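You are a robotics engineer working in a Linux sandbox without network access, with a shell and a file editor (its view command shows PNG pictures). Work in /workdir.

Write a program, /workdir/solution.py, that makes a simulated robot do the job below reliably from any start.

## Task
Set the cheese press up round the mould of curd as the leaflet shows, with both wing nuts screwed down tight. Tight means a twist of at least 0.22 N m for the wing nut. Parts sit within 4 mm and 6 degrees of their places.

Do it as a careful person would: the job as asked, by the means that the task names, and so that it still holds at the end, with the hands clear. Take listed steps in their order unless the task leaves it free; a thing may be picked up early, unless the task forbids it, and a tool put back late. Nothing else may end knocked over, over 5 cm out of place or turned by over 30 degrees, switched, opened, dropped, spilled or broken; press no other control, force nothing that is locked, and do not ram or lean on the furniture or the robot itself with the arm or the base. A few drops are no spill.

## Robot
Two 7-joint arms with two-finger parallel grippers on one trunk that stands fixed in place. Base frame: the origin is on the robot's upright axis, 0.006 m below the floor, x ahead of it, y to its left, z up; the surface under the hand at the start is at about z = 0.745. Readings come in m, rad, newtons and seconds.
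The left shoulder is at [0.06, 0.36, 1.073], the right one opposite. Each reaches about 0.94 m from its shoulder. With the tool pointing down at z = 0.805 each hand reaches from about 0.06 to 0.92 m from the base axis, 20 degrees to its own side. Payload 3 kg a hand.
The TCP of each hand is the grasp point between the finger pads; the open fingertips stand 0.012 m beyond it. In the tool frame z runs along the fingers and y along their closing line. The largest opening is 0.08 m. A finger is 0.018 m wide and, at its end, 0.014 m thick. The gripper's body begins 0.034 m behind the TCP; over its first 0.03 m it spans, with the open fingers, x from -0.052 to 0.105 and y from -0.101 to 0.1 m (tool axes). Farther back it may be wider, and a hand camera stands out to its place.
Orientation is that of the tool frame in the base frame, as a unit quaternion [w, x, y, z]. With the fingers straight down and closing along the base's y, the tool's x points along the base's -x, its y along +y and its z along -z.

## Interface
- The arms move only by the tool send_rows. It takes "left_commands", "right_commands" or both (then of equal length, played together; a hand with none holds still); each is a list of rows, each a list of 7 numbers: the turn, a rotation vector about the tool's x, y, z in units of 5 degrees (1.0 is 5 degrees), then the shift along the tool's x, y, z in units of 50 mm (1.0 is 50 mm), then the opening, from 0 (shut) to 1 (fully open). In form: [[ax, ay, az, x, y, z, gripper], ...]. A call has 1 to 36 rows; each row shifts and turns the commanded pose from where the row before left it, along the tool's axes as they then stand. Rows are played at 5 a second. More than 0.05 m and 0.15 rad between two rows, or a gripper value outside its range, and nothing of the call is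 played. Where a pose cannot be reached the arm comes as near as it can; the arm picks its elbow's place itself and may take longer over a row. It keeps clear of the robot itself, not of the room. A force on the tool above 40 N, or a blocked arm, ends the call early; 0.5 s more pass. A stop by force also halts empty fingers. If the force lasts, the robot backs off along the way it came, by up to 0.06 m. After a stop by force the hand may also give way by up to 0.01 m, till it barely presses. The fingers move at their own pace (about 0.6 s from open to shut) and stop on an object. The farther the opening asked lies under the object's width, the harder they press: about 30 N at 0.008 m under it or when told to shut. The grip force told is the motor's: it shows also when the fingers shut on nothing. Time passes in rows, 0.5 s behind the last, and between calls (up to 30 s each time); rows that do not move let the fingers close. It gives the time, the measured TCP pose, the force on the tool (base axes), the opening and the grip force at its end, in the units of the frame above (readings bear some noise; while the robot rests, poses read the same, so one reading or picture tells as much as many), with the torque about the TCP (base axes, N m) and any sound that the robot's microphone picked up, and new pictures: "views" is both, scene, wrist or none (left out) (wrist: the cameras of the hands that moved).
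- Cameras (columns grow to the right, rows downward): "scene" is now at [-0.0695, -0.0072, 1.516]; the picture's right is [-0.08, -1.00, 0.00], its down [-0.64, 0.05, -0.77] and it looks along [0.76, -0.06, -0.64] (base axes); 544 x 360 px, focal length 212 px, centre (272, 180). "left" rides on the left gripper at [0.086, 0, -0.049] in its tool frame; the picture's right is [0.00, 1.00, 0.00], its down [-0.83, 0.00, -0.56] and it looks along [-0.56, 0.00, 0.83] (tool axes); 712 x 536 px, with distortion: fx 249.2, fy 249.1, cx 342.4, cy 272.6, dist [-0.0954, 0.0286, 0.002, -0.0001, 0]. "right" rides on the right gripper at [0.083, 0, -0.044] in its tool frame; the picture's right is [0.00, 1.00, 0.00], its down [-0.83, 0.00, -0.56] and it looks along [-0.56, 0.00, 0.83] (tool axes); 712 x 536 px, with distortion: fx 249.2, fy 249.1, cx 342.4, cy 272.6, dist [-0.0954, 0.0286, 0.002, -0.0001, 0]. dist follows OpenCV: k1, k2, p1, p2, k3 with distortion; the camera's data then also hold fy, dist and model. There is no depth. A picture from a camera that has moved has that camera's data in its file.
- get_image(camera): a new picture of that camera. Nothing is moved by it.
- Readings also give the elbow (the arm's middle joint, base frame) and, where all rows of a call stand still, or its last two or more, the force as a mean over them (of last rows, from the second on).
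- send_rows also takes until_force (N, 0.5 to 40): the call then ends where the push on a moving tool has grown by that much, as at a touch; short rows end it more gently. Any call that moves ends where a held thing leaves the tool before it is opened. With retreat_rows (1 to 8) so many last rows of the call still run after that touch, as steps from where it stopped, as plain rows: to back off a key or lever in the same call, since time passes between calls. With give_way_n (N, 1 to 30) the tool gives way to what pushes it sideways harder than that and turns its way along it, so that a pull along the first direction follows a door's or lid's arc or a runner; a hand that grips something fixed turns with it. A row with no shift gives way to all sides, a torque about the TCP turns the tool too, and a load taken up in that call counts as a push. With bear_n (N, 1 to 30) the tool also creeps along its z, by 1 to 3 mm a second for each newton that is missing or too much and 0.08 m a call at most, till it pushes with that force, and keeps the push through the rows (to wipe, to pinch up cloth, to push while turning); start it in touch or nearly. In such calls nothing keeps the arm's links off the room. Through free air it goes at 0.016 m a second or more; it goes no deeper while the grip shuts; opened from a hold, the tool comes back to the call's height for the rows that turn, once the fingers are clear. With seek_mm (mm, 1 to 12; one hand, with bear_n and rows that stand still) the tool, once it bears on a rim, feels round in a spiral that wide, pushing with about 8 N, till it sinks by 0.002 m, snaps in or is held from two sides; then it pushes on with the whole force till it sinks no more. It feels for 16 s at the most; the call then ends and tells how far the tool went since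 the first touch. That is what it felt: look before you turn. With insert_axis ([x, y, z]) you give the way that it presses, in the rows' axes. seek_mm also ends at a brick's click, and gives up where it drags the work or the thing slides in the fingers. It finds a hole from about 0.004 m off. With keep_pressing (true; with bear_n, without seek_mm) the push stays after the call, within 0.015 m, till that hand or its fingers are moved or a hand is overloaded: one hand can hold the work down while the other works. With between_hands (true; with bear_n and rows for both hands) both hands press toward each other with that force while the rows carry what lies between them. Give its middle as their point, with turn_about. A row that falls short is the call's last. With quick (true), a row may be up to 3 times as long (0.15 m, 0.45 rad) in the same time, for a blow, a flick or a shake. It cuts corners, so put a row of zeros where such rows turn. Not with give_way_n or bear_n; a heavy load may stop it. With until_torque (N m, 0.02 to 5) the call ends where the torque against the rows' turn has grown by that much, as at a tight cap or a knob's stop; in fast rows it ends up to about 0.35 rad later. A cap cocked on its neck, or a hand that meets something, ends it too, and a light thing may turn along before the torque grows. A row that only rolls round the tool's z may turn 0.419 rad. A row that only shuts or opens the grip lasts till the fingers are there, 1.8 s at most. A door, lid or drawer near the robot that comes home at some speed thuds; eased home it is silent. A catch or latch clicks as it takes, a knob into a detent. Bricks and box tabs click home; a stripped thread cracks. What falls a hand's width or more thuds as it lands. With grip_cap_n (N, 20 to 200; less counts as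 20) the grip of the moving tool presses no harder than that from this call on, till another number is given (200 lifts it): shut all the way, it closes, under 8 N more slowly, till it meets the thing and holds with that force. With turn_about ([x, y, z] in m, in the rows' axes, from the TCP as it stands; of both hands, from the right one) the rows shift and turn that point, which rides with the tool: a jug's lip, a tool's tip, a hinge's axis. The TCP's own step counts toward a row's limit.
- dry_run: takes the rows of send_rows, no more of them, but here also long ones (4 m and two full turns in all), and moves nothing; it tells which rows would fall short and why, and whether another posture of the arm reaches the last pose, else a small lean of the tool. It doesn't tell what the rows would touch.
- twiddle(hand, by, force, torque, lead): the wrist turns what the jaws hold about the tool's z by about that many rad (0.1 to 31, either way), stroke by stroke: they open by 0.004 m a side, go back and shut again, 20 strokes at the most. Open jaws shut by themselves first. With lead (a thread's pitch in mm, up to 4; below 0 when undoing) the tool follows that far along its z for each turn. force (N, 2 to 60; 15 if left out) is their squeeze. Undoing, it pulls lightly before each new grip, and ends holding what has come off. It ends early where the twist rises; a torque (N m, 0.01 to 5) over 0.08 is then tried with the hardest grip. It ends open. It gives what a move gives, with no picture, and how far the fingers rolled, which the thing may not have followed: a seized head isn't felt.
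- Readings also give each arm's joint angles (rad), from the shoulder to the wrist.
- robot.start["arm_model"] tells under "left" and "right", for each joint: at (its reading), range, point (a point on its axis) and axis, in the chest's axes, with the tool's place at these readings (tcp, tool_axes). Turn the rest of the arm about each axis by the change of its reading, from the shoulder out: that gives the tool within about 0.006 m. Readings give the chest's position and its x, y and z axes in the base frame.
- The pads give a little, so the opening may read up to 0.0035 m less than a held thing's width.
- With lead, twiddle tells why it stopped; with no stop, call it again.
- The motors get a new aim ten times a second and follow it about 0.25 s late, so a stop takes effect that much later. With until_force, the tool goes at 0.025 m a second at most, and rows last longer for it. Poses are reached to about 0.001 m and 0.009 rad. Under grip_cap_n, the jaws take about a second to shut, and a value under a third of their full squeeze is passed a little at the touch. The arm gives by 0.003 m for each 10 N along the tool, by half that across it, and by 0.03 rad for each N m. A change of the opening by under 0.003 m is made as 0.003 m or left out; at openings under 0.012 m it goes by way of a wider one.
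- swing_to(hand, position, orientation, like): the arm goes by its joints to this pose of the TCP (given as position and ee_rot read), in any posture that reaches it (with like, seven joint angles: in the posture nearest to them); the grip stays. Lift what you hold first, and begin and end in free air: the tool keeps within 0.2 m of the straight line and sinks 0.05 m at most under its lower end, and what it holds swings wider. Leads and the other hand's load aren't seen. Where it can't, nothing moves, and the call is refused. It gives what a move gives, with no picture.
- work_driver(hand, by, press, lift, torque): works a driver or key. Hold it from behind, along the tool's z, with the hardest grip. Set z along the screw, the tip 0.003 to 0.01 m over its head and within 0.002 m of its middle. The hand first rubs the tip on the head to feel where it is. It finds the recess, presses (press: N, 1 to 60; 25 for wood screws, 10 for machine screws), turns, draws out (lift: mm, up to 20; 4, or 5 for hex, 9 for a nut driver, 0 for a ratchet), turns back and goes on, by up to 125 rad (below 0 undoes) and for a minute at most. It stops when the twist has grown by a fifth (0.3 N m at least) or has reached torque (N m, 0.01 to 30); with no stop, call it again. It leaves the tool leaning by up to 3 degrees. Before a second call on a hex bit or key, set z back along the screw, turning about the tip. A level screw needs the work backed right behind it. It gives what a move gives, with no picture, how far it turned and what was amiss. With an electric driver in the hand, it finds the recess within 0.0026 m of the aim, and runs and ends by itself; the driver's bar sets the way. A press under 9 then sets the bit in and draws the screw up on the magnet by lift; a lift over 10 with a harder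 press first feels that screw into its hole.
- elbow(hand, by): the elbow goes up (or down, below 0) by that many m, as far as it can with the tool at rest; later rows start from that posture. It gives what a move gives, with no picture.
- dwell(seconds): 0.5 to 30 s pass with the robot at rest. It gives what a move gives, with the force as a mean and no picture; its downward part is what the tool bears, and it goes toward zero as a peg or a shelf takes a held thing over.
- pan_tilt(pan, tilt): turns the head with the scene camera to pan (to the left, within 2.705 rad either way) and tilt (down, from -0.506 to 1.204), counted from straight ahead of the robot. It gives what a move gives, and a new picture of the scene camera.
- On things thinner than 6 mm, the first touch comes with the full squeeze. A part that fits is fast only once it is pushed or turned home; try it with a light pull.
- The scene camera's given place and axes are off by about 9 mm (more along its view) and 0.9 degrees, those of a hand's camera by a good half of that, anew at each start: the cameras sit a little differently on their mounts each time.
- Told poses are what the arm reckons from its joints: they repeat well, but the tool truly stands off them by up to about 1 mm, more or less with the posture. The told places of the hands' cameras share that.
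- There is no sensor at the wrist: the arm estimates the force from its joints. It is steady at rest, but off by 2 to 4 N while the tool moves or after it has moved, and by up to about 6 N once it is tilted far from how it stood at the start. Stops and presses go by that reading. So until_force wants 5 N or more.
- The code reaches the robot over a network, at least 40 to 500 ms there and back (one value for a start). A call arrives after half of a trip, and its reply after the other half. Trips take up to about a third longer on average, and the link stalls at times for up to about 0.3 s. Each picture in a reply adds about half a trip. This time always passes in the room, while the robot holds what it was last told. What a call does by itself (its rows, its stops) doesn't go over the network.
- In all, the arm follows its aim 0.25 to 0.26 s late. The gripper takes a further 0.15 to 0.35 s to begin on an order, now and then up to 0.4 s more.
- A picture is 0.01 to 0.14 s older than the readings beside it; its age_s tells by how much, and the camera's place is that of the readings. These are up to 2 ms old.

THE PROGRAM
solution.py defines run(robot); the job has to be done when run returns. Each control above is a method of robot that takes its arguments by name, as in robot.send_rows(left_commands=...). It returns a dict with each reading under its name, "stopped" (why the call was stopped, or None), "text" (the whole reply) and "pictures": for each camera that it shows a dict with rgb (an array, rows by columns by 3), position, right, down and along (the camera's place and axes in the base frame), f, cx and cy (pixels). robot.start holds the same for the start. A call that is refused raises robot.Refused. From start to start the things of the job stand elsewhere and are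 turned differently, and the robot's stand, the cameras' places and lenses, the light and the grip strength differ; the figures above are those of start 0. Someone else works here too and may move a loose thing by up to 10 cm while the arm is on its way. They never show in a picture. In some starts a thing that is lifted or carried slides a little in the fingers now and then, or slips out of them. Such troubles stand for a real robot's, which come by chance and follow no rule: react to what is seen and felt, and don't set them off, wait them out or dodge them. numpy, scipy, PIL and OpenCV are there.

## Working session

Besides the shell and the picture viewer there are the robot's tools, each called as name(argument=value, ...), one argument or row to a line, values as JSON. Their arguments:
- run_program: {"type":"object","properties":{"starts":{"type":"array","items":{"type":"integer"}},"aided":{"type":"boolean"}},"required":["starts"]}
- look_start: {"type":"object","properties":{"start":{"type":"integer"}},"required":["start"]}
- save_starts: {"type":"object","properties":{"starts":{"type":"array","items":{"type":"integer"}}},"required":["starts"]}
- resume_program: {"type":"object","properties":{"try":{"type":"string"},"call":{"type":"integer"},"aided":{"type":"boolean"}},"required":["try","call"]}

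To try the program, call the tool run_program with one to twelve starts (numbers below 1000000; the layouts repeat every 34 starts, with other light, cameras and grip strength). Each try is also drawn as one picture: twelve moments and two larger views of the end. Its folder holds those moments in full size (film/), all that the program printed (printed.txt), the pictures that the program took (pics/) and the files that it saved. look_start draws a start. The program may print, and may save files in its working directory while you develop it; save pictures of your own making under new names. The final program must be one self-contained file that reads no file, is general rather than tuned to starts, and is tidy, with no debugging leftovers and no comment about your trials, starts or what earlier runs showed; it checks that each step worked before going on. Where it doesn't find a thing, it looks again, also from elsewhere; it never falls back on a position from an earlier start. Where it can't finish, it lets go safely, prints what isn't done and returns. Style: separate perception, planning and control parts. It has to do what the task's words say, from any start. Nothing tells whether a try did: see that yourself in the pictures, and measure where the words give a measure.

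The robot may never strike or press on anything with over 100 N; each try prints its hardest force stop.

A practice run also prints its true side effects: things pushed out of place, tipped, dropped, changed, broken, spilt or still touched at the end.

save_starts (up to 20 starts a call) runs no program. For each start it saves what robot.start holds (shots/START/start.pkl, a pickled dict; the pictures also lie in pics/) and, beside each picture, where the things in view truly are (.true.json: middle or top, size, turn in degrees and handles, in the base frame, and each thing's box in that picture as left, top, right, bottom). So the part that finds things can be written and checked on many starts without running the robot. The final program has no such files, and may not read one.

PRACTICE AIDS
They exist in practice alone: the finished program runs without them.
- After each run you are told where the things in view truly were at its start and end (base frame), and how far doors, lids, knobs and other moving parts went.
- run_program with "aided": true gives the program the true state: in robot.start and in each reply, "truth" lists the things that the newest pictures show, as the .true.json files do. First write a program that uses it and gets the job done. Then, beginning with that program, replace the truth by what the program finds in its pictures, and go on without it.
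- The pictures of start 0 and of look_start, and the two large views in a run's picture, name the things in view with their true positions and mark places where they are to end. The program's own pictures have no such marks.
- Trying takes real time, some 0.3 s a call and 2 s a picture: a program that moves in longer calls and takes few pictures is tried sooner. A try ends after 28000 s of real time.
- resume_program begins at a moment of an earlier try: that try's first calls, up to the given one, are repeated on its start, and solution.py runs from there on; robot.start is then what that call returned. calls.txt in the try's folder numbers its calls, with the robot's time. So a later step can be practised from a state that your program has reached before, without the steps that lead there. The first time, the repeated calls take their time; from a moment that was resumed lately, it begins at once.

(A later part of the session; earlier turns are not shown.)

```bash
cd /workdir && cat src/d_scene.py
```

```text
CONVINCING = 0.55  # the evidence at which a thing counts as seen


def settle(guess, views, others, slack, freedom=ON_ITS_SUPPORT):
    """The best fit of a thing within slack of a guess. A small thing may be turned any way."""
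    shape = guess.shape
    swing = shape.period / 2 if abs(guess.pose.R[2, 2]) > 0.99 else 180
    step = max(0.001, slack / 6)
    turns = span(6 if shape.extent > 0.1 else swing, np.degrees(2 * step / shape.extent))
    guesses = [guess.at(guess.pose.turned(turn(Z, by), guess.middle)) for by in turns]
    shifts = lattice(span(slack, step), span(slack, step), span(slack * bool(freedom[2]), 2 * step))
    return fit(search(guesses, views, shifts, others), views, freedom, others)


def best_views(thing, views, others, count=4):
    """The views that show the most of a thing from nearest."""
    def worth(view):
        core = thing.pose.outer(thing.shape.core)
        return view.shows(core, others).mean() / norm(view.eye.p - thing.middle)

    return sorted(views, key=worth)[-count:]


class Portrait(Shape):
    """A thing's shape, with the edges that a view shows on it in place of its outline."""

    def __init__(self, thing, view):
        super().__init__(thing.shape.name, thing.shape.solids)
        points, tangents = view.edges_on(thing)
        self.edges = thing.pose.inner(points), tangents @ thing.pose.R

    def outline(self, eye, spacing):
        return self.edges


class HoldWatch:
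    """Follows how a part lies between the pads, where it may slide and swivel."""

    def __init__(self, shape, hold, view):
        """The first view is taken while the part still stands, so that its height is known."""
        tool = view.hand.pose
        held = fit(Thing(shape, tool @ hold), [view], (0.001, 0, 0, 0, 0, 0), axes=tool.R)
        self.portrait, self.hold = Portrait(held, view), tool.inverse() @ held.pose

    def update(self, view):
        """The hold as this view shows it; None if it is far from the last one."""
        tool, extent = view.hand.pose, self.portrait.extent
        held = Thing(self.portrait, tool @ self.hold)
        swivels = span(min(12, 1.5 / extent), min(4, 0.1 / extent))
        guesses = [held.at(tool @ self.hold.turned(turn(Y, by), PAD_MIDDLE * Z)) for by in swivels]
        shifts = lattice(span(0.003, 0.001), span(0.014, 0.0007)) @ [tool.R[:, 0], Z]
        options = [(agreement(held, [view]) + 0.04, held)]
        for start in (held, search(guesses, [view], shifts)):
            moved = fit(start, [view], (0.0005, 0.0001, 0.002, 0.2, 2, 0.2), axes=tool.R,
                        pivot=tool.outer(PAD_MIDDLE * Z), reaches=(2, 1.5, 1.5))
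            options.append((agreement(moved, [view]) - 0.008 * moved.pose.angle_to(held.pose), moved))
        sureness, held = max(options, key=first)
        if sureness < 0.3:
            return None
        self.hold = tool.inverse() @ held.pose
        return self.hold


# What there is to find, how many of it, and how far above the table it stands; large things first.
LARGE_THINGS = [(shape, 1, 0.0) for shape in
                (BASE, LEAFLET, BOARD, TRAY, MOULD, TOP_BAR, PRESSURE_BAR, FOLLOWER, PUSHER)]
FITTINGS = [(PIN, 1, BOARD_TOP), (SPRING, 2, BOARD_TOP), (WASHER, 2, PEDESTAL_TOP),
            (NUT, 2, BOARD_TOP)]


class Scene:
    """What is known of the table and the things on it."""

    CELL = 0.004
    XS, YS = np.arange(0.44, 1.16, CELL), span(0.68, CELL)

    def __init__(self, table):
        self.table, self.things = table, []
        self.bounds = None

    def all(self, shape):
        return [thing for thing in self.things if thing.shape is shape]

    @property
    def base(self):
        return self.all(BASE)[0]

    def others(self, *excepted):
        return [thing for thing in self.things if thing not in excepted]

    def on_table(self, thing):
        return (np.clip(thing.pose.p, *self.bounds) == thing.pose.p)[:2].all()

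    def table_spots(self):
        return lattice(self.XS[::10], self.YS[::10], [self.table])

    def seated(self, step):
        """The part that is at this step's place, if there is one."""
        place = step.place(self.base.pose)
        for thing in self.all(step.shape):
            off = thing.pose.p - place.p
            if norm(flat(off)) < 0.006 and abs(off[2]) < 0.012 and thing.pose.tilt < 6:
                return thing
        return None

    def loose(self, shape):
        seated = [self.seated(step) for step in STEPS]
        return [thing for thing in self.all(shape) if thing not in seated]

    def move(self, thing, pose):
        """Give a thing a new pose. The base and the board take along what stands on them."""
        riders = []
        if thing.shape in (BASE, BOARD):
            pose = min(same_looks(thing.shape, pose), key=thing.pose.angle_to)
            riders = [other for other in self.others(thing)
                      if thing.distance(flat(other.pose.p) + (self.table + 0.004) * Z) < 0]
        change = pose @ thing.pose.inverse()
        for moved in (thing, *riders):
            moved.pose = change @ moved.pose

    def take_stock(self, inventory, views, holder=None):
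        """Find what is still missing of an inventory; on the holder, if one is given.

        The base tells the table's height. Returns the names of what is not found.
        """
        for shape, count, level in inventory:
            if len(self.all(shape)) == count:
                continue
            model = Thing(shape, Pose((self.table + level) * Z))
            freedom = UPRIGHT if shape is BASE else ON_ITS_SUPPORT
            for sureness, thing in self.sightings(model, views, self.things, freedom, holder):
                apart = all(other.distance(thing.middle) > 0.002 for other in self.things)
                if sureness > CONVINCING and apart and len(self.all(shape)) < count:
                    if shape is BASE:
                        thing.pose = fit(Thing(IRONWORK, thing.pose), views, UPRIGHT).pose
                    self.add(thing)
        return [shape.name for shape, count, _ in inventory if len(self.all(shape)) < count]

    def add(self, thing):
        self.things.append(thing)
        if thing.shape is BASE:
            thing.pose = standing(thing.pose.p, wrap(thing.pose.yaw + 90, 180) - 90)
            self.table = thing.pose.p[2]
        if thing.shape in STANDS:
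            self.things.append(Thing(STANDS[thing.shape], thing.pose))

    def stake_out(self):
        """Trust the table, and the room over it, only a little beyond the things that it bears."""
        skin = np.vstack([thing.skin for thing in self.things])
        self.bounds = skin.min(0) + [0.05, -0.1, 0], skin.max(0)
        self.things.append(Thing(FENCE, Pose((0.8, skin[:, 1].min() - 0.24, self.table))))

    def refresh(self, views, lost):
        """Look for a lost thing, and check on all else in plain view. Returns whether it is found."""
        for thing in self.others(lost):
            plain = [view for view in views if view.shows_plainly(thing, self.others(thing, lost))]
            if thing.shape.mark.colour and thing in self.loose(thing.shape) and len(plain) > 1:
                self.relocate(thing, views, lost)
        return self.relocate(lost, views, lost)

    def relocate(self, thing, views, lost):
        """Move a thing to where the views show it, if they do. Returns whether they do."""
        others = self.others(thing, lost)
        near = best_views(thing, views, others)
        there = settle(thing, near, others, 0.008)
        found = [(evidence(there, near, others), there)]
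        if thing is not lost:
            found.append((max(evidence(thing, near, others), CONVINCING) + 0.2, thing))
        if found[0][0] < 0.7 or thing is lost:
            found += self.sightings(thing.at(Pose(thing.pose.p[2] * Z)), views, others)
        sureness, sighted = max(found, key=first)
        if sureness > CONVINCING:
            self.move(thing, sighted.pose)
        return sureness > CONVINCING

    def spots_like(self, model, views, others, holder, count=10):
        """Poses at which colour suggests a thing like the model, which stands over the origin."""
        mark = model.pose.outer(model.shape.mark.skin(0.01))
        points = lattice(self.XS, self.YS, [mark[:, 2].mean()])
        total, seen = np.zeros(len(points)), np.zeros(len(points))
        wanted = np.flatnonzero(holder.distance(flat(points) + holder.middle[2] * Z) < 0
                                if holder else points[:, 0])
        for view in views:
            shown = wanted[view.shows(points[wanted], others)]
            sight = points[shown] - view.eye.p
            behind = view.eye.p + sight * (self.table - view.eye.p[2]) / sight[:, 2:]
            unexplained = np.where(view.shows(behind, set(others) - {holder}), 1, 0.5)
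            total[shown] += unexplained * view.likeness(points[shown], model.shape.mark.colour).clip(0, 0.6)
            seen[shown] += 1
        like = (total / (seen + 0.5)).reshape(len(self.XS), -1).astype(np.float32)
        half, found = int(norm(mark[:, :2]).max() / self.CELL) + 6, []
        period = model.shape.period if abs(model.pose.R[2, 2]) > 0.9 else 360
        for yaw in np.arange(0, period or 1, min(30, 180 / half)):
            corners = (mark @ turn(Z, yaw).T)[:, 1::-1] / self.CELL + half
            inside = np.zeros((2 * half + 1, 2 * half + 1), np.float32)
            cv2.fillConvexPoly(inside, cv2.convexHull(np.round(corners).astype(np.int32)), 1)
            around = cv2.dilate(inside, np.ones((7, 7))) - inside
            score = cv2.filter2D(like, -1, inside / inside.sum() - 0.7 * around / around.sum())
            peaks = np.flatnonzero((score == cv2.dilate(score, np.ones((7, 7)))) & (score > 0.015))
            found += [(score.flat[i], flat(points[i]), yaw) for i in peaks]
        chosen = []
        for _, point, yaw in sorted(found, key=first, reverse=True):
            if len(chosen) < count and all(norm(point - pose.p) > 0.02 for pose in chosen):
                chosen.append(standing(point, yaw))
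        return [pose @ model.pose for pose in chosen]

    def sightings(self, model, views, others, freedom=ON_ITS_SUPPORT, holder=None):
        """(Evidence, thing) for the places where a thing like the model seems to be."""
        found = []
        for pose in self.spots_like(model, views, others, holder):
            guess = model.at(pose)
            thing = settle(guess, best_views(guess, views, others), others, 0.014, freedom)
            found.append((evidence(thing, best_views(thing, views, others), others), thing))
        return sorted(found, key=first, reverse=True)
```

```bash
cd /workdir && cat src/e_planning.py
```

```text
# =====================================================================================
# Planning
# =====================================================================================

DOWN = np.diag([-1.0, 1.0, -1.0])
WIDE_OPEN = 0.08
BARRED = 100  # the cost of what can't be done
DRAG_STEP = 0.02
ROOMY = 0.03  # more clearance than this is of no further use


def tool_pose(point, twist, pointing=-Z):
    """With no twist, the hand's camera is on the side towards the robot."""
    return Pose(point, aligning(-Z, pointing) @ turn(Z, twist) @ DOWN)


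def twist_of(pose):
    return bearing(-aligning(pose.R[:, 2], -Z) @ pose.R[:, 0])


def beads(a, b, radius):
    """Spheres (x, y, z, radius) strung from a to b."""
    a, b = np.array([*a, radius]), np.array([*b, radius])
    count = int(norm(b - a) / radius) + 1
    return a + (b - a) * (np.arange(count + 1) / count)[:, None]


HAND = np.vstack(
    [beads((s * x, -y, z), (s * x, y, z), radius) for s in (-1, 1)
     for x, y, z, radius in ((0.011, 0.093, -0.043, 0.009), (0.010, 0.088, -0.066, 0.015),
                             (0.015, 0.085, -0.095, 0.018))]
    + [beads((0, -0.03, -0.044), (0, 0.03, -0.044), 0.01),
       beads((-0.038, 0, -0.061), (-0.038, 0, -0.073), 0.019),
       beads((0.088, 0, -0.065), (0.099, 0, -0.068), 0.021),
       beads((0.035, 0, -0.097), (0.08, 0, -0.075), 0.007),
       beads((0, -0.045, -0.14), (0, 0.045, -0.14), 0.047)])
FINGER = np.vstack([beads((x, 0.005, 0.007), (x, 0.0095, 0.007), 0.005) for x in (-0.004, 0.004)]
                   + [beads((0, 0.008, -0.002), (0, 0.018, -0.024), 0.009)])


def finger_beads(gap):
    one = FINGER + [0, gap / 2, 0, 0]
    return np.vstack([one, one * [1, -1, 1, 1]])


def carried(pose, spheres):
    return np.c_[pose.outer(spheres[:, :3]), spheres[:, 3]]


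def dots(points):
    return np.c_[points, np.zeros(len(points))]


def clearance(spheres, things, floor=-np.inf):
    """The least distance from the spheres to the things and to a level floor, up to ROOMY."""
    least = min(ROOMY, (spheres[:, 2] - spheres[:, 3]).min() - floor)
    for thing in things:
        reach = thing.shape.extent + least + spheres[:, 3]
        near = spheres[norm(spheres[:, :3] - thing.middle) < reach]
        if len(near):
            least = min(least, (thing.distance(near[:, :3]) - near[:, 3]).min())
    return least


class Limb:
    """What an arm reaches, and the room that it takes up, with its elbow up."""

    UPPER_ARM, FOREARM, STRETCH, ROLL = 0.3266, 0.3928, 0.715, 156

    def __init__(self, side, shoulder):
        self.side, self.shoulder = side, shoulder  # side is 1 on the left, -1 on the right

    def wrist(self, pose):
        """The last joint's hub, and the direction from there to the wrist's centre."""
        axis = pose.R[:, 2]
        hub = pose.p - 0.207 * axis
        back = self.shoulder - hub
        return hub, unit(back - (back @ axis) * axis)

    def roll(self, pose):
        """How far the last joint stands from the middle of its range."""
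        back = self.wrist(pose)[1] @ pose.R
        return wrap(bearing(back) + 45 * self.side)

    def strain(self, pose):
        """Zero for an easy pose, more towards the joints' limits, BARRED beyond them."""
        hub, back = self.wrist(pose)
        line = hub + 0.088 * back - self.shoulder
        swing = angle_between(cross(back, pose.R[:, 2]), cross(line, Z))
        spare = np.array([(self.STRETCH - norm(line)) / 0.02, (norm(line) - 0.3) / 0.05,
                          (self.ROLL - abs(self.roll(pose))) / 30, (65 - swing) / 30])
        return np.maximum(1 - spare, 0).sum() + BARRED * (spare.min() < 0)

    def body(self, pose):
        """Spheres round the forearm, the wrist and the hand, without the fingers."""
        hub, back = self.wrist(pose)
        wrist = hub + 0.088 * back
        line, across = wrist - self.shoulder, cross(back, pose.R[:, 2])
        along = (self.UPPER_ARM ** 2 - self.FOREARM ** 2 + line @ line) / (2 * norm(line))
        line = unit(line)
        rise = np.sqrt(max(self.UPPER_ARM ** 2 - along ** 2, 0)) * unit(Z - line[2] * line)
        elbow = self.shoulder + along * line + rise
        fork = wrist + 0.075 * self.side * across
        return np.vstack([carried(pose, HAND), beads(hub, wrist, 0.066), beads(wrist, elbow, 0.07),
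                          beads(fork, (wrist + elbow) / 2, 0.068)])

    def touching(self, point, lean, inwards, twist):
        """The tool's pose with its shut fingertips down on a point, leaning away from the arm."""
        away = bearing(point - self.shoulder) - self.side * inwards
        pose = tool_pose(point, away + twist, turn(Z, away) @ turn(Y, -lean) @ -Z)
        return pose + pose.R @ (np.clip(10 * pose.R[2], -1, 1) * [0.009, 0.014, 0.012])

    def between(self, a, b, step=0.015, degrees=6.0):
        """Poses on from a to b, twisting the way round that the last joint allows."""
        twists = [twist_of(a), twist_of(b)]
        swing = bearing(b.p - self.shoulder) - bearing(a.p - self.shoulder)
        about = self.roll(b) - self.roll(a) + swing
        by = about + wrap(twists[1] - twists[0] - about)
        lean = angle_between(a.R[:, 2], b.R[:, 2])
        count = int(max(norm(b.p - a.p) / step, (abs(by) + lean) / degrees)) + 1
        for share in np.arange(1, count + 1) / count:
            yield tool_pose(a.p + share * (b.p - a.p), twists[0] + share * by,
                            unit(a.R[:, 2] + share * (b.R[:, 2] - a.R[:, 2])))


@dataclass(frozen=True)
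class Handling:
    """How a part is taken."""

    width: float  # between the pads
    gap: float  # the opening to come and go with
    level: float  # of the pads' middle above the part's foot
    floor: float  # the fingertips stay this far above its foot
    lift: float  # that brings it clear of its peg
    spots: tuple = ((0.0, 0.0),)  # for the pads, seen from above; they close along the part's y
    leans: tuple = (0, 15, 30, 45)
    drop: float = 0.0005  # it is let go this far above its seat
    slack: float = 0.003  # or, at a touch, this far
    cants: tuple = (0,)


HANDLING = {
    TRAY: Handling(0.004, 0.020, 0.017, 0.009, 0.02, ((0, 0.060), (0, -0.060)), (0, 15, 30)),
    MOULD: Handling(0.0035, 0.024, 0.070, 0.0, 0.02, ((0, 0.0435), (0, -0.0435))),
    FOLLOWER: Handling(0.022, 0.040, 0.023, 0.013, 0.02),
    PUSHER: Handling(0.040, 0.060, 0.045, 0.0, 0.02),
    PRESSURE_BAR: Handling(0.036, 0.052, 0.011, 0.003, 0.02, ((-0.047, 0), (-0.054, 0)), (0, 10)),
    TOP_BAR: Handling(0.036, 0.052, 0.010, 0.003, 0.02, ((0, 0), (-0.025, 0), (-0.05, 0)),
                      (0, 10, 20)),
    SPRING: Handling(0.020, 0.034, 0.038, 0.0, 0.04, slack=0.012),
    WASHER: Handling(0.024, 0.038, 0.003, -0.008, 0.025, drop=0.006, slack=0.011),
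    NUT: Handling(0.0176, 0.030, 0.009, 0.002, 0.025, leans=(0, 10, 20, 30)),
    PIN: Handling(0.016, 0.034, 0.075, 0.0, 0.04),
}
BAR_BY_ITS_END = replace(HANDLING[TOP_BAR], leans=(0, 18, 28, 38), cants=(0, 6),
                         spots=((-0.097, 0), (0.097, 0)))


@dataclass(frozen=True)
class Grasp:
    """A way to take a part."""

    spot: tuple
    lean: float  # about the closing line
    cant: float  # of the closing line, which adds to the reach
    facing: np.ndarray  # the axes that the part is reckoned to have

    def on(self, thing):
        """The tool's pose for this grasp of the thing as it now lies."""
        rules, axis = HANDLING[thing.shape], thing.pose.R[:, 2]
        frame = Pose(thing.pose.p, aligning(self.facing[:, 2], axis) @ self.facing)
        if thing.shape.period:
            frame = min(same_looks(thing.shape, thing.pose), key=frame.angle_to)
        cant = turn(X, self.cant * np.sign(frame.R[0, 1]))
        pads = frame @ Pose((*self.spot, rules.level), cant @ DOWN @ turn(Y, self.lean))
        tips = pads.p[2] - abs(pads.R[2]) @ [0.009, rules.gap / 2 + 0.014, 0.007]
        floor = thing.skin[:, 2].min() + (rules.floor if axis[2] > 0.9 else 0.002)
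        return pads @ Pose(-PAD_MIDDLE * Z) + max(floor - tips, 0) * Z


@dataclass
class Seat:
    """Where a part belongs, and from how far above it has to be let down."""

    pose: Pose
    entry: float


@dataclass
class Transfer:
    limb: Limb
    grasp: Grasp
    seat: Seat
    cost: float


@dataclass
class Drag:
    bar: Thing
    limb: Limb
    press: Pose  # of the tool, in the bar's frame
    track: list  # the bar's poses
    cost: float


class Planner:
    """Chooses arms, grasps and ways among the things of a scene."""

    def __init__(self, scene, limbs):
        self.scene, self.limbs = scene, limbs

    def column_cost(self, limb, pose, rise, gap, thing):
        """How awkward it is to come straight down to this pose, at a thing, and to leave it."""
        strain = max(limb.strain(pose), limb.strain(pose + rise * Z))
        if strain >= BARRED:
            return strain + 20
        steps = np.linspace(0, rise, int(rise / 0.026) + 2)[:, None, None] * [0, 0, 1, 0]
        others = self.scene.others(thing)
        body = clearance(np.vstack(limb.body(pose) + steps), others, self.scene.table)
        cost = strain + 3 * (1 - body / ROOMY) ** 2
        if body < 0.002:
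            return BARRED + cost
        beside = [t for t in others if t.distance(pose.p + 0.012 * pose.R[:, 2]) > 0.003]
        fingers = clearance(np.vstack(carried(pose, finger_beads(gap)) + steps), beside)
        return cost + max(1 - fingers / 0.01, 0) + BARRED * (fingers < 0.001)

    def pick_cost(self, limb, thing, grasp):
        pose = grasp.on(thing)
        cost = self.column_cost(limb, pose, 0.05, HANDLING[thing.shape].gap, thing)
        if cost < BARRED and clearance(carried(pose, HAND), [thing]) < 0.003:
            return BARRED
        return cost + abs(limb.roll(pose)) / 400

    def placing(self, limb, thing, hold, seat):
        """The cost and the tool's pose for seating a part that has this pose in the hand."""
        options = []
        for place in same_looks(thing.shape, seat.pose):
            pose = place @ hold.inverse()
            cost = self.column_cost(limb, pose, seat.entry + 0.02, HANDLING[thing.shape].gap, thing)
            options.append((cost + abs(limb.roll(pose)) / 400, pose))
        return min(options, key=first)

    def styles(self, rules):
        """Arms and grasps to take a part with, the most upright first."""
        leans = sorted({s * lean for lean in rules.leans for s in (-1, 1)}, key=abs)
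        for lean, cant, spot, limb in itertools.product(leans, rules.cants, rules.spots, self.limbs):
            yield limb, Grasp(spot, lean, cant, np.eye(3))

    def transfer(self, thing, seat, rules=None):
        """The best way to take a part so that the same grasp seats it, or None."""
        best = Transfer(None, None, seat, BARRED)
        for limb, style in self.styles(rules or HANDLING[thing.shape]):
            cost = abs(style.lean) / 20 + style.cant / 10 + 10 * abs(style.spot[0])
            if cost >= best.cost:
                continue
            grasps = [replace(style, facing=pose.R) for pose in same_looks(thing.shape, thing.pose)]
            cost, grasp = min(((cost + self.pick_cost(limb, thing, g), g) for g in grasps), key=first)
            if cost < best.cost:
                cost += self.placing(limb, thing, grasp.on(thing).inverse() @ thing.pose, seat)[0]
                if cost < best.cost:
                    best = Transfer(limb, grasp, seat, cost)
        return best if best.limb else None

    def handy_test(self, thing, seat=None):
        """A test of whether the part, standing at some pose, would be easy to take to the seat.

        With no seat: whether it would be easy to lift by one of its ends.
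        """
        rules = replace(HANDLING[thing.shape], leans=(0, 10)) if seat else BAR_BY_ITS_END
        upright, grasps = thing.at(Pose()), []
        for limb, style in self.styles(rules):
            pose = style.on(upright)
            if not seat or self.placing(limb, thing, pose.inverse(), seat)[0] < 3:
                grasps += [(limb, look @ pose) for look in same_looks(thing.shape, Pose())]
        limit = 0.8 if seat else 1.6
        return lambda place: any(
            self.column_cost(limb, place @ pose, 0.05, rules.gap + 0.01, thing) < limit
            for limb, pose in grasps)

    def free_places(self, thing):
        """Poses in which the table has room for the thing, the nearest first."""
        others, yaws = self.scene.others(thing), range(0, thing.shape.period or 1, 30)
        places = [standing(point, yaw) for point in self.scene.table_spots() for yaw in yaws]
        places.sort(key=lambda place: norm(place.p - thing.pose.p))
        return (place for place in places if self.scene.on_table(thing.at(place))
                and clearance(dots(thing.at(place).skin), others) >= ROOMY)

    def relay(self, thing, seat):
        """A transfer to a free place on the table from which the part is easy to take; or None."""
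        places = filter(self.handy_test(thing, seat), self.free_places(thing))
        rules = BAR_BY_ITS_END if thing.shape in BARS else None
        plans = (self.transfer(thing, Seat(place, 0.0), rules)
                 for place in itertools.islice(places, 300 if rules else 30))
        return cheapest(itertools.islice(filter(None, plans), 5))

    def room_test(self, limb, now, gap, load):
        """A measure of the room round the arm, the hand and its load at any pose of the tool."""
        things, extras = self.scene.others(load), finger_beads(gap)
        if load:
            extras = np.vstack([extras, dots(now.inner(load.skin))])
        return lambda pose: clearance(np.vstack([limb.body(pose), carried(pose, extras)]), things,
                                      self.scene.table)

    def side_view(self, limb, now, hover, gap, load=None):
        """A pose near the hovering one from which the camera sees its target another way."""
        room, level = self.room_test(limb, now, gap, load), turn(Z, twist_of(hover))
        for rise, shift in itertools.product(
                (0.015, 0.04, 0.08), ((0.06, 0.025), (0.06, -0.025), (0.03, 0.04), (0.03, -0.04),
                                      (0, 0.05), (0, -0.05), (-0.02, 0.05), (-0.02, -0.05))):
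            pose = hover + level @ (*shift, rise)
            if limb.strain(pose) < BARRED and room(pose) > 0.012:
                return pose
        return hover

    def sighting_poses(self, limb, now, hover, gap, load):
        """Poses from which the camera sees past the load to its seat, and last the hovering one."""
        room = self.room_test(limb, now, gap, load)
        beside = [hover @ Pose(aside * Y) for aside in (-0.045, 0.045) if load.shape in BARS]
        beside = [pose for pose in beside if limb.strain(pose) < BARRED and room(pose) > 0.012]
        beside.sort(key=lambda pose: norm(pose.p - now.p))
        return [*(beside or [self.side_view(limb, now, hover, gap, load)]), hover]

    def route(self, limb, start, goal, gap, load=None):
        """The corners of a free way from start to goal, or None. A load is carried low."""
        room = self.room_test(limb, start, gap, load)
        ends = [(end.p, room(end) - 0.002) for end in (start, goal)]

        def free(pose):
            wanted = min(0.016, *(have + 0.3 * max(norm(pose.p - p) - 0.06, 0) for p, have in ends))
            reached = limb.strain(pose) < BARRED or norm(pose.p - start.p) < 0.03
            return reached and room(pose) >= wanted

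        for vias in self.detours(limb, start, goal, 4 if load else 0):
            if all(map(free, vias)):
                legs = list(zip([start] + vias, vias + [goal]))
                if all(free(pose) for leg in legs for pose in limb.between(*leg)):
                    return vias + [goal]
        return None

    def detours(self, limb, start, goal, height_cost):
        """Pairs of poses to pass through, the cheapest first."""
        yield []
        straight = [start, *limb.between(start, goal)]
        low, high = min(start.p[2], goal.p[2]), self.scene.table + 0.42
        dice, count = np.random.default_rng(0), 1200
        shares = np.sort(dice.uniform(-0.4, 1.4, (2, count, 2)).clip(0, 1))
        points = start.p + shares[0, ..., None] * (goal.p - start.p)
        points += dice.normal(0, 0.09, (count, 2, 3)) * (dice.random((count, 2, 1)) < 0.6)
        points[..., 2] = low + (high - low) * dice.random((count, 1)) ** 1.5
        points[..., 2] = np.maximum(points[..., 2], [start.p[2], goal.p[2]])
        cost = (norm(points[:, 0] - start.p) + norm(points[:, 1] - points[:, 0])
                + norm(goal.p - points[:, 1]) + height_cost * points[..., 2].max(1))
        for i in np.argsort(cost):
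            yield [Pose(point, straight[round(share * (len(straight) - 1))].R)
                   for point, share in zip(points[i], shares[1, i])]

    def track(self, limb, bar, along, goal):
        """The poses of a bar that an arm draws by one point till it meets a goal; [] if it can't."""
        others = self.scene.others(bar)
        margin = min(0.005, clearance(dots(bar.skin), others) - 0.001)
        order, seen = itertools.count(), set()
        queue = [(0, next(order), [bar.pose])]
        while queue and len(seen) < 2500:
            spent, _, poses = heapq.heappop(queue)
            slid = bar.at(poses[-1])
            cell = (*np.round(slid.pose.p[:2] / [0.007, 0.016]), round(slid.pose.yaw / 6))
            if cell in seen or not self.scene.on_table(slid):
                continue
            room = clearance(dots(slid.skin), others)
            if room < margin:
                continue
            seen.add(cell)
            if len(poses) > 1 and goal(slid.pose):
                return poses
            point = slid.pose.outer(along * X)
            for pull in (DRAG_STEP * heading(way) for way in range(0, 360, 15)):
                homewards = slid.pose.R @ pull @ unit(flat(limb.shoulder - point)) / DRAG_STEP
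                if homewards > -0.5 and pull[0] * np.sign(along) > -0.4 * DRAG_STEP:
                    trailing = along * pull[1] / (along ** 2 + 0.08 ** 2)
                    pose = slid.pose.turned(spin(trailing * Z), point) + slid.pose.R @ pull
                    effort = 1 + 4 * abs(trailing) + 3 * max(-homewards, 0) + (room < 0.012)
                    heapq.heappush(queue, (spent + effort, next(order), poses + [pose]))
        return []

    def press(self, limb, bar, along, track):
        """The drag by shut fingertips that takes a bar the farthest and safest along a track."""
        others, point = self.scene.others(bar), bar.pose.outer((along, 0, bar.shape.height))

        def drag_for(choice):
            pose = limb.touching(point, *choice)
            press, rooms = bar.pose.inverse() @ pose, []
            for pose in (pose + 0.025 * Z, *(place @ press for place in track)):
                strain = limb.strain(pose)
                room = 0 if strain > BARRED else clearance(limb.body(pose), others, self.scene.table)
                rooms.append(room - 0.002 * strain)
                if rooms[-1] < 0.002:
                    break
            kept = [room for room in rooms if room >= 0.002]
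            cost, left = BARRED + 10 * (3 - len(kept)), len(track) + 1 - len(kept)
            if len(kept) > 2:
                cost = 3 * bool(left) + left + len(kept) / 10 + 4 * (1 - min(kept) / ROOMY) ** 2
            cost += lean / 200 - np.tanh(min(rooms[-1], 0) / ROOMY) + strain % BARRED / 10
            return Drag(bar, limb, press, track[:len(kept) - 1], cost)

        best = differential_evolution(lambda choice: drag_for(choice).cost,
                                      [(5, 58), (-20, 100), (-90, 270)],
                                      maxiter=25, popsize=12, tol=0, seed=0, polish=False)
        return drag_for(best.x)

    def drag(self, bar, goal):
        """A way to slide a bar to, or at least towards, a pose that meets a goal; or None."""
        drags = []
        for limb, along in itertools.product(self.limbs, (-0.083, 0, 0.083)):
            if norm(flat(bar.pose.outer(along * X) - limb.shoulder)) < 0.94:
                track = self.track(limb, bar, along, goal)
                drags.append(track and self.press(limb, bar, along, track))
        return cheapest(drags)

    def shift(self, thing, seat):
        """The drag or the relay that brings an awkwardly placed part nearer to hand; or None."""
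        if thing.shape not in BARS:
            return self.relay(thing, seat)
        drag = self.drag(thing, self.handy_test(thing, seat))
        if drag and drag.cost < 2.5:
            return drag
        return (self.relay(thing, seat)
                or cheapest([drag, self.drag(thing, self.handy_test(thing))])
                or self.make_way(thing))

    def steadying(self, limb, nut):
        """The pose in which a hand bears on the base while the other one turns a nut; or None."""
        corners = self.scene.base.pose.outer(lattice([-0.1, 0.1], [-0.055, 0.055], [BASE_TOP]))
        corner = corners[norm(corners - limb.shoulder).argmin()]
        options = []
        for choice in lattice([30, 40, 50, 60], range(-20, 61, 20), range(-90, 270, 45)):
            pose = limb.touching(corner, *choice)
            if clearance(limb.body(pose + 0.03 * Z), [Thing(SWEEP, nut.pose)]) > 0.02:
                options.append((self.column_cost(limb, pose + 0.01 * Z, 0.02, 0, None)
                                + choice[0] / 100 + abs(limb.roll(pose)) / 400, pose))
        cost, pose = min(options, key=first, default=(BARRED, None))
        return pose if cost < BARRED else None

    def make_way(self, bar):
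        """A drag that takes the other bar well away from this one; or None."""
        others = [thing for shape in BARS for thing in self.scene.loose(shape) if thing is not bar]
        return cheapest(self.drag(other, lambda pose: norm(pose.p - bar.pose.p) > 0.42)
                        for other in others if norm(other.pose.p - bar.pose.p) < 0.40)


def cheapest(plans):
    return min((plan for plan in plans if plan and plan.cost < BARRED), key=lambda plan: plan.cost,
               default=None)


def survey_poses(limb, round_number):
    """Poses high above the table from which a hand's camera sees it all; others in each round."""
    shift = 0.03 * min(round_number, 1) * heading(100.0 * round_number)
    return [tool_pose((x, limb.side * y, ROUGH_TABLE + z) + shift, limb.side * twist)
            for x, y, z, twist in ((0.60, 0.36, 0.34, 0), (0.75, 0.32, 0.33, 20),
                                   (0.70, 0.24, 0.33, -110), (0.72, 0.12, 0.33, -25),
                                   (0.63, 0.04, 0.34, -70))]


def rest_pose(limb, middle):
    """Out of the other arm's way, beside the middle of the work."""
    return tool_pose((0.50, middle + limb.side * 0.44, ROUGH_TABLE + 0.36), -20 * limb.side)
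```

```bash
cd /workdir && cat src/f_control.py
```

```text
# =====================================================================================
# Control
# =====================================================================================

TOUCH = 7.0  # N
TIGHT = 0.22  # N m
FULL_TWIST = 0.38  # N m; a moving arm reads the twist only roughly
PAST_THE_WINGS = 0.046


class Setback(Exception):
    """A step went wrong. It may be tried again after a new look."""

    def __init__(self, what, missing=None):
        super().__init__(what)
        self.missing = missing  # a thing that was not seen at its place


class Hand:
    """Moves one arm, and keeps its last readings."""

    def __init__(self, robot, name, side):
        self.robot, self.name, self.reading = robot, name, robot.start
        chest = Pose(robot.start["chest position"], np.array(robot.start["chest axes"]).T)
        self.limb = Limb(side, chest.outer(robot.start["arm_model"][name]["point"][0]))
        self.mount, self.gap = Mount(Pose()), WIDE_OPEN
        self.load, self.hold = None, None  # the thing in the hand, and its pose in the tool's frame
        self.watch = None

    @property
    def pose(self):
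        w, x, y, z = self.reading[self.name + "_ee_rot"]
        return Pose(self.reading[self.name + "_position"],
                    Rotation.from_quat([x, y, z, w]).as_matrix())

    @property
    def width(self):
        return self.reading[self.name + "_gripper_width"]

    def grips(self, shape):
        wanted = HANDLING[shape].width
        return max(wanted - 0.005, 0.0015) < self.width < wanted + 0.003

    def note(self, reading):
        self.reading = reading
        if self.load:
            self.load.pose = self.pose @ self.hold
            if not self.grips(self.load.shape):
                name, self.load = self.load.shape.name, None
                raise Setback(f"the {name} has left the fingers")

    def follow(self, poses, **options):
        """Take the tool through the poses, a row each. Returns whether it was stopped."""
        rows = []
        for before, after in zip([self.pose, *poses], poses):
            step = before.inverse() @ after
            rows.append(np.r_[np.degrees(rotvec(step.R)) / 5, step.p / 0.05,
                              self.gap / WIDE_OPEN].tolist())
        for start in range(0, len(rows), 36):
            self.note(self.robot.send_rows(**{self.name + "_commands": rows[start:start + 36]},
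                                           **options))
            if self.reading["stopped"]:
                return True
        return False

    def move(self, goal, step=0.03):
        """Go straight to the goal through free air."""
        if self.follow(list(self.limb.between(self.pose, goal, step, 7.5))):
            raise Setback(f"the {self.name} arm was {self.reading['stopped']}")

    def feel(self, goal, force=TOUCH, step=0.004):
        """Go slowly to the goal, but only up to a touch. Returns whether there was one."""
        return self.follow(list(self.limb.between(self.pose, goal, step)), until_force=force)

    def home_in(self, goal, force=TOUCH + 2):
        """Come down to the goal in stages, each of which makes up for the last one's error."""
        heights = [h for h in (0.008, 0.004, 0) if self.pose.p[2] - goal.p[2] > 1.5 * h]
        return any(self.feel(goal + height * Z, force) for height in heights)

    def set_gap(self, gap):
        if gap != self.gap:
            self.gap = gap
            self.follow([self.pose] * 2)

    def release(self, gap):
        self.load = None
        self.set_gap(gap)

    def screw(self, turns):
        """Turn the gripped nut down by so many turns. Returns whether the twist stopped it."""
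        self.note(self.robot.twiddle(hand=self.name, by=2 * np.pi * turns, lead=1000 * PITCH,
                                     torque=FULL_TWIST))
        stopped, self.gap = bool(self.reading["stopped"]), self.width
        self.set_gap(PAST_THE_WINGS)
        return stopped

    def squeeze(self):
        """Shut the jaws and open them again. Returns the twist about the upright that this made.

        The arm rests meanwhile, so that the error of its reading drops out.
        """
        twists = []
        for gap in (self.gap, 0, self.gap):
            self.set_gap(gap)
            twists.append(self.reading[self.name + "_ft_torque"][2])
        return np.dot(twists, [-0.5, 1, -0.5])

    def look(self):
        picture = self.robot.get_image(camera=self.name)["pictures"][self.name]
        return View(picture, self.mount, self.pose, self.width)


class Fitter:
    """Sets the press up, step by step."""

    def __init__(self, robot):
        self.robot, self.scene = robot, Scene(ROUGH_TABLE)
        self.hands = [Hand(robot, "left", 1), Hand(robot, "right", -1)]
        self.planner = Planner(self.scene, [hand.limb for hand in self.hands])
        self.rounds = itertools.count()
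        self.tight, self.in_doubt = False, None

    # ---- getting about

    def travel(self, hand, goal):
        corners = self.planner.route(hand.limb, hand.pose, goal, hand.width, hand.load)
        if corners is None:
            raise Setback(f"the {hand.name} arm finds no free way")
        for corner in corners:
            hand.move(corner, 0.02 if hand.load else 0.03)

    def park(self, hand):
        middle = self.scene.base.pose.p[1] if self.scene.all(BASE) else 0.0
        rest = rest_pose(hand.limb, middle)
        if norm(hand.pose.p - rest.p) > 0.02:
            self.travel(hand, rest)

    def engage(self, limb):
        """The hand of that arm, with the other one out of its way."""
        hand, other = sorted(self.hands, key=lambda hand: hand.limb is not limb)
        self.park(other)
        return hand

    # ---- looking round

    def tour(self):
        """Views of the whole table, by one hand after the other."""
        views, round_number = [], next(self.rounds)
        for limb in self.planner.limbs:
            hand = self.engage(limb)
            for pose in survey_poses(limb, round_number):
                self.travel(hand, pose)
                hand.set_gap(WIDE_OPEN)
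                views.append(hand.look())
        return views

    def close_views(self, point):
        """Views of the table round a point, from lower down."""
        limb = min(self.planner.limbs, key=lambda limb: norm(point - limb.shoulder))
        hand, views = self.engage(limb), []
        away = bearing(point - limb.shoulder) + 20 * np.sin(2.0 * next(self.rounds))
        room = self.planner.room_test(limb, hand.pose, WIDE_OPEN, None)
        for ahead, aside in ((0.07, 0.0), (0.02, 0.05), (0.0, -0.04)):
            poses = (tool_pose(point + turn(Z, away) @ (ahead - back, aside, rise), away)
                     for rise, back in lattice([0.14, 0.20, 0.30], np.arange(0, 0.25, 0.03)))
            pose = next((p for p in poses if limb.strain(p) < 1 and room(p) > 0.025), None)
            if pose:
                self.travel(hand, pose)
                views.append(hand.look())
        return views

    def survey(self):
        """Calibrate the hands' cameras and find all the things."""
        for hand in self.hands:
            hand.move(hand.pose + max(ROUGH_TABLE + 0.36 - hand.pose.p[2], 0) * Z)
        views = []
        for _ in range(3):
            fresh = self.tour()
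            views += fresh
            missing = [f"{hand.name} hand's fingers" for hand in self.hands
                       if calibrate([view for view in views if view.mount is hand.mount]) < 0.5]
            missing = missing or self.scene.take_stock(LARGE_THINGS, fresh)
            if not missing:
                board = self.scene.all(BOARD)[0]
                missing = self.scene.take_stock(FITTINGS, self.close_views(board.pose.p), board)
            if not missing:
                return self.scene.stake_out()
        raise Setback("can't find: " + ", ".join(missing))

    def measure(self, thing, views, slack, freedom=ON_ITS_SUPPORT):
        """The thing's pose as the views show it, within slack of where it is thought to be."""
        others = self.scene.others(thing, *(hand.load for hand in self.hands))
        seen = fit(settle(thing, views, others, slack), views, freedom, others)
        if evidence(seen, views, others) < 0.45:
            raise Setback(f"the {thing.shape.name} is not where it was expected", thing)
        return seen.pose

    def approach(self, hand, thing, hover_over):
        """Come to hover over a thing, wherever the camera shows it to be on arrival."""
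        self.in_doubt = thing
        for _ in range(3):
            side = self.planner.side_view(hand.limb, hand.pose, hover_over(thing), hand.width)
            self.travel(hand, side)
            views = [hand.look()]
            thing.pose = self.measure(thing, views, 0.014)
            self.travel(hand, hover_over(thing))
            views.append(hand.look())
            latest = self.measure(thing, views[1:], 0.014)
            if norm(latest.p - thing.pose.p) < 0.004:
                freedom = ABOUT_LEVEL if thing in self.scene.loose(thing.shape) else UPRIGHT
                thing.pose = fit(thing, views, freedom, self.scene.others(thing)).pose
                return
            thing.pose = latest
        raise Setback(f"the {thing.shape.name} doesn't keep its place")

    # ---- taking and seating parts

    def seat_for(self, step, guide_pose=None):
        """A step's seat, reckoned from what guides it if that has been measured."""
        base = guide_pose + -step.guide_level * Z if guide_pose else self.scene.base.pose
        return Seat(step.place(base), step.entry - step.level)

    def bring_within_reach(self, thing, seat):
        """A plan to take the thing to its seat; it is first brought nearer where need be."""
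        for _ in range(6):
            plan = self.planner.transfer(thing, seat)
            if plan and plan.cost < 4.5:
                return plan
            shift = self.planner.shift(thing, seat)
            if isinstance(shift, Drag):
                self.slide(shift)
            elif shift:
                self.set_down(self.take(thing, shift), shift.seat)
            elif plan:
                return plan
            else:
                break
        raise Setback(f"the {thing.shape.name} is out of reach")

    def slide(self, drag):
        """Bear on a bar with shut fingertips, and slide it over the table."""
        hand, bar = self.engage(drag.limb), drag.bar
        poses = [place @ drag.press for place in drag.track]
        hand.set_gap(0)
        self.approach(hand, bar, lambda bar: bar.pose @ drag.press + 0.025 * Z)
        start = bar.pose @ drag.press
        if norm(start.p - poses[0].p) > 0.006:
            return
        if not hand.feel(start + -0.008 * Z, 6, 0.002) or hand.pose.p[2] > start.p[2] + 0.006:
            raise Setback(f"the fingers did not meet the {bar.shape.name}")
        offset = hand.pose.p - poses[0].p - 0.002 * Z
        stopped = hand.follow([pose + offset for leg in zip(poses[:1] + poses, poses)
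                               for pose in hand.limb.between(*leg, 0.008, 3)])
        bar.pose = standing(flat((hand.pose @ drag.press.inverse()).p) + self.scene.table * Z,
                            drag.track[-1].yaw)
        hand.move(hand.pose + 0.025 * Z)
        if stopped:
            raise Setback(f"the {bar.shape.name} would not slide")
        bar.pose = self.measure(bar, [hand.look()], 0.014)

    def take(self, thing, plan):
        """Grip the thing and lift it clear. Returns the hand that holds it."""
        hand, rules = self.engage(plan.limb), HANDLING[thing.shape]
        self.grip(hand, thing, plan.grasp)
        hand.load, hand.watch = thing, HoldWatch(thing.shape, hand.hold, hand.look())
        hand.hold = hand.watch.hold
        hand.move(hand.pose + rules.lift * Z, 0.006)
        return hand

    def grip(self, hand, thing, grasp):
        hand.set_gap(HANDLING[thing.shape].gap)
        self.approach(hand, thing, lambda thing: grasp.on(thing) + 0.045 * Z)
        goal = grasp.on(thing)
        if hand.home_in(goal) and hand.pose.p[2] > goal.p[2] + 0.003:
            raise Setback(f"the fingers met something above the {thing.shape.name}")
        hand.set_gap(0)
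        if not hand.grips(thing.shape):
            raise Setback(f"the fingers did not get the {thing.shape.name}")
        hand.hold = centred(hand.pose.inverse() @ thing.pose,
                            replace(grasp, cant=0).on(thing).inverse() @ thing.pose)

    def check_hold(self, hand, view):
        """See how the load lies in the fingers."""
        if not hand.watch.update(view):
            raise Setback(f"the {hand.load.shape.name} has turned in the fingers")
        hand.hold = hand.watch.hold
        hand.load.pose = hand.pose @ hand.hold
        view.load = hand.load.at(hand.load.pose)
        return view

    def carry_to(self, hand, seat):
        """The pose from which the load can be let down on to a seat."""
        cost, pose = self.planner.placing(hand.limb, hand.load, hand.hold, seat)
        if cost >= BARRED:
            raise Setback(f"the {hand.load.shape.name} can't be seated as it is held")
        return pose + (seat.entry + 0.018) * Z

    def set_down(self, hand, seat):
        thing = hand.load
        self.travel(hand, self.carry_to(hand, seat))
        hand.feel(seated_pose(hand, seat) + -0.01 * Z)
        hand.release(HANDLING[thing.shape].gap)
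        thing.pose = standing(flat(thing.pose.p) + seat.pose.p[2] * Z, thing.pose.yaw)
        hand.move(hand.pose + 0.04 * Z)

    def sight_seat(self, hand, step):
        """Carry the load over its seat, and measure that seat from two sides on the way."""
        hover, views = self.carry_to(hand, self.seat_for(step)), []
        for pose in self.planner.sighting_poses(hand.limb, hand.pose, hover, hand.width, hand.load):
            self.travel(hand, pose)
            views.append(self.check_hold(hand, hand.look()))
        guide = self.scene.all(step.guide)[0]
        pose = self.measure(guide, views, 0.005, ON_ITS_SUPPORT if step.guide is BASE else ABOUT_LEVEL)
        if step.entry == ROD_TOP:
            self.scene.move(guide, pose)
            pose = fit(Thing(THREADS, pose), views, BY_A_HAIR, self.scene.others(guide, hand.load),
                       reaches=(2, 1.5, 1.5)).pose
        return self.seat_for(step, pose)

    def enter(self, hand, seat, offset):
        """Start the load on its way down to a seat. Returns whether all its foot has got in."""
        load, depth = hand.load, min(seat.entry, 0.009)
        if not hand.home_in(seated_pose(hand, seat) + offset + (seat.entry + 0.003) * Z):
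            hand.feel(hand.pose + -(depth + 0.003) * Z, step=0.002)
        self.check_hold(hand, hand.look())
        foot = load.pose.outer(flat(load.shape.skin))
        return foot[:, 2].max() < seat.pose.p[2] + seat.entry - 0.003

    def lower(self, hand, seat):
        """Let the load go on down. Returns whether it has come to its seat.

        It is not pressed there, since the bars rock on the pusher.
        """
        rules = HANDLING[hand.load.shape]
        for _ in range(3):
            hand.feel(hand.pose + (seat.pose.p[2] + rules.drop - hand.load.pose.p[2]) * Z, step=0.003)
            if hand.load.pose.p[2] - seat.pose.p[2] < rules.slack:
                return True
            self.check_hold(hand, hand.look())
            height = hand.load.pose.p[2] - seat.pose.p[2]
            hand.feel(seated_pose(hand, seat) + (height + 0.003) * Z)
        return False

    def insert(self, hand, step):
        """Let the load down on to its seat, and let go of it once it is there."""
        thing, rules = hand.load, HANDLING[step.shape]
        for attempt in range(8):
            if attempt % 2 == 0:
                seat = self.sight_seat(hand, step)
            offset = 0.0005 * np.sqrt(attempt) * heading(137.5 * attempt)
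            if self.enter(hand, seat, offset) and self.lower(hand, seat):
                hand.release(rules.gap)
                thing.pose = standing(flat(thing.pose.p) + seat.pose.p[2] * Z, thing.pose.yaw)
                hand.move(hand.pose + max(seat.entry, 0.045) * Z, 0.015)
                return
            if hand.feel(hand.pose + (seat.pose.p[2] + seat.entry + 0.015 - thing.skin[:, 2].min()) * Z, 12):
                hand.release(rules.gap)
                break
            self.check_hold(hand, hand.look())
        raise Setback(f"the {thing.shape.name} won't go home")

    def install(self, step):
        seat = self.seat_for(step)
        thing = min(self.scene.loose(step.shape), key=lambda thing: thing.pose.p[1])
        self.in_doubt = thing
        hand = self.take(thing, self.bring_within_reach(thing, seat))
        self.insert(hand, step)
        thing.pose = self.measure(thing, [hand.look()], 0.003)

    # ---- screwing the nuts down

    @contextmanager
    def steadied(self, nut):
        """Gives the hand that is to turn a nut, while the other one holds the loose base down."""
        hand, helper = sorted(self.hands, key=lambda hand: norm(nut.pose.p - hand.limb.shoulder))
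        pose = self.planner.steadying(helper.limb, nut)
        if not pose:
            raise Setback("there is no room to hold the base down")
        self.park(hand)
        helper.set_gap(0)
        self.travel(helper, pose + 0.03 * Z)
        try:
            if not helper.feel(pose + -0.008 * Z) or helper.pose.p[2] > pose.p[2] + 0.006:
                raise Setback("the fingers did not meet the base")
            helper.follow([helper.pose] * 6, bear_n=14, keep_pressing=True)
            yield hand
        finally:
            helper.move(helper.pose + 0.03 * Z, 0.01)

    def nut_grasp(self, hand, nut):
        """The grasp of a nut's hub that leaves the wrist room to turn it on."""
        return min((Grasp((0, 0), 0, 0, pose.R) for pose in same_looks(NUT, nut.pose)),
                   key=lambda grasp: abs(hand.limb.roll(grasp.on(nut)) - 40))

    def holds_tight(self, hand, nut):
        """Whether the nut stands the twist of jaws that shut askew on its wings."""
        nut.pose = self.measure(nut, [hand.look()], 0.004)
        askew = self.nut_grasp(hand, nut).on(nut) @ standing((0, 0, 0), 50)
        hand.move(Pose(hand.pose.p, askew.R))
        return hand.squeeze() > TIGHT

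    def screw_down(self, nut, tight):
        """Screw a nut down till it meets its washer, or on till it is tight."""
        with self.steadied(nut) as hand:
            for _ in range(10):
                self.grip(hand, nut, self.nut_grasp(hand, nut))
                turns = (nut.pose.p[2] - self.scene.table - NUT_DOWN) / PITCH
                if turns > 4:
                    hand.follow([hand.pose @ standing((0, 0, 0), by) for by in range(10, 91, 10)],
                                bear_n=5)
                stopped = hand.screw(2.5 if tight else np.clip(turns, 0.1, 2.5))
                nut.pose = Pose((hand.pose @ hand.hold).p, nut.pose.R)
                done = stopped and self.holds_tight(hand, nut) if tight else turns < 2.5
                hand.move(hand.pose + 0.045 * Z, 0.015)
                nut.pose = self.measure(nut, [hand.look()], 0.005)
                if done and nut.pose.p[2] < self.scene.table + NUT_DOWN + 0.003:
                    return
        raise Setback("a wing nut won't go down tight")

    def tighten(self):
        """The bars rock on the pusher, so one nut comes tight only once the other one is down."""
        one, other = (self.scene.seated(step) for step in STEPS if step.shape is NUT)
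        for nut, tight in ((one, False), (other, True), (one, True)):
            self.screw_down(nut, tight)
        self.tight = True

    # ---- setbacks

    def recover(self, setback):
        """Free the hands, and find the part and everything else anew."""
        thing = self.in_doubt
        for hand in self.hands:
            if hand.load:
                self.put_aside(hand)
            elif hand.pose.p[2] < self.scene.table + ROD_TOP + 0.05:
                hand.set_gap(max(hand.gap, HANDLING[thing.shape].gap))
                hand.move(hand.pose + 0.03 * Z, 0.01)
        for lost in dict.fromkeys([setback.missing or thing, thing]):
            if not self.scene.refresh(self.close_views(flat(lost.pose.p) + self.scene.table * Z), lost):
                self.scene.refresh(self.tour(), lost)

    def put_aside(self, hand):
        for place in self.planner.free_places(hand.load):
            seat = Seat(place, 0.0)
            if self.planner.placing(hand.limb, hand.load, hand.hold, seat)[0] < 1:
                return self.set_down(hand, seat)
        raise Setback(f"there is nowhere to put the {hand.load.shape.name} down")

    def do(self, step):
        if step.shape is PIN and not self.tight:
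            self.tighten()
        if not self.scene.seated(step):
            self.install(step)

    def assemble(self):
        self.survey()
        for step in STEPS:
            setback = None
            for _ in range(4):
                try:
                    if setback:
                        self.recover(setback)
                    self.do(step)
                    break
                except Setback as latest:
                    print("SETBACK", latest)
                    setback = latest
            else:
                return
        for hand in self.hands:
            self.park(hand)


def seated_pose(hand, seat):
    """The tool's pose that puts the load upright on its seat, with the least turn."""
    now = hand.load.pose
    upright = Pose(seat.pose.p, aligning(now.R[:, 2], Z) @ now.R)
    if hand.load.shape in BARS:
        upright = min(same_looks(hand.load.shape, seat.pose), key=upright.angle_to)
    return upright @ hand.hold.inverse()


def centred(hold, planned):
    """A part's pose in the hand once the pads have brought it to their middle."""
    hold = hold.turned(aligning(hold.R @ planned.R[1], Y), PAD_MIDDLE * Z)
    return hold + (planned.p[1] - hold.p[1]) * Y


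def run(robot):
    Fitter(robot).assemble()
```

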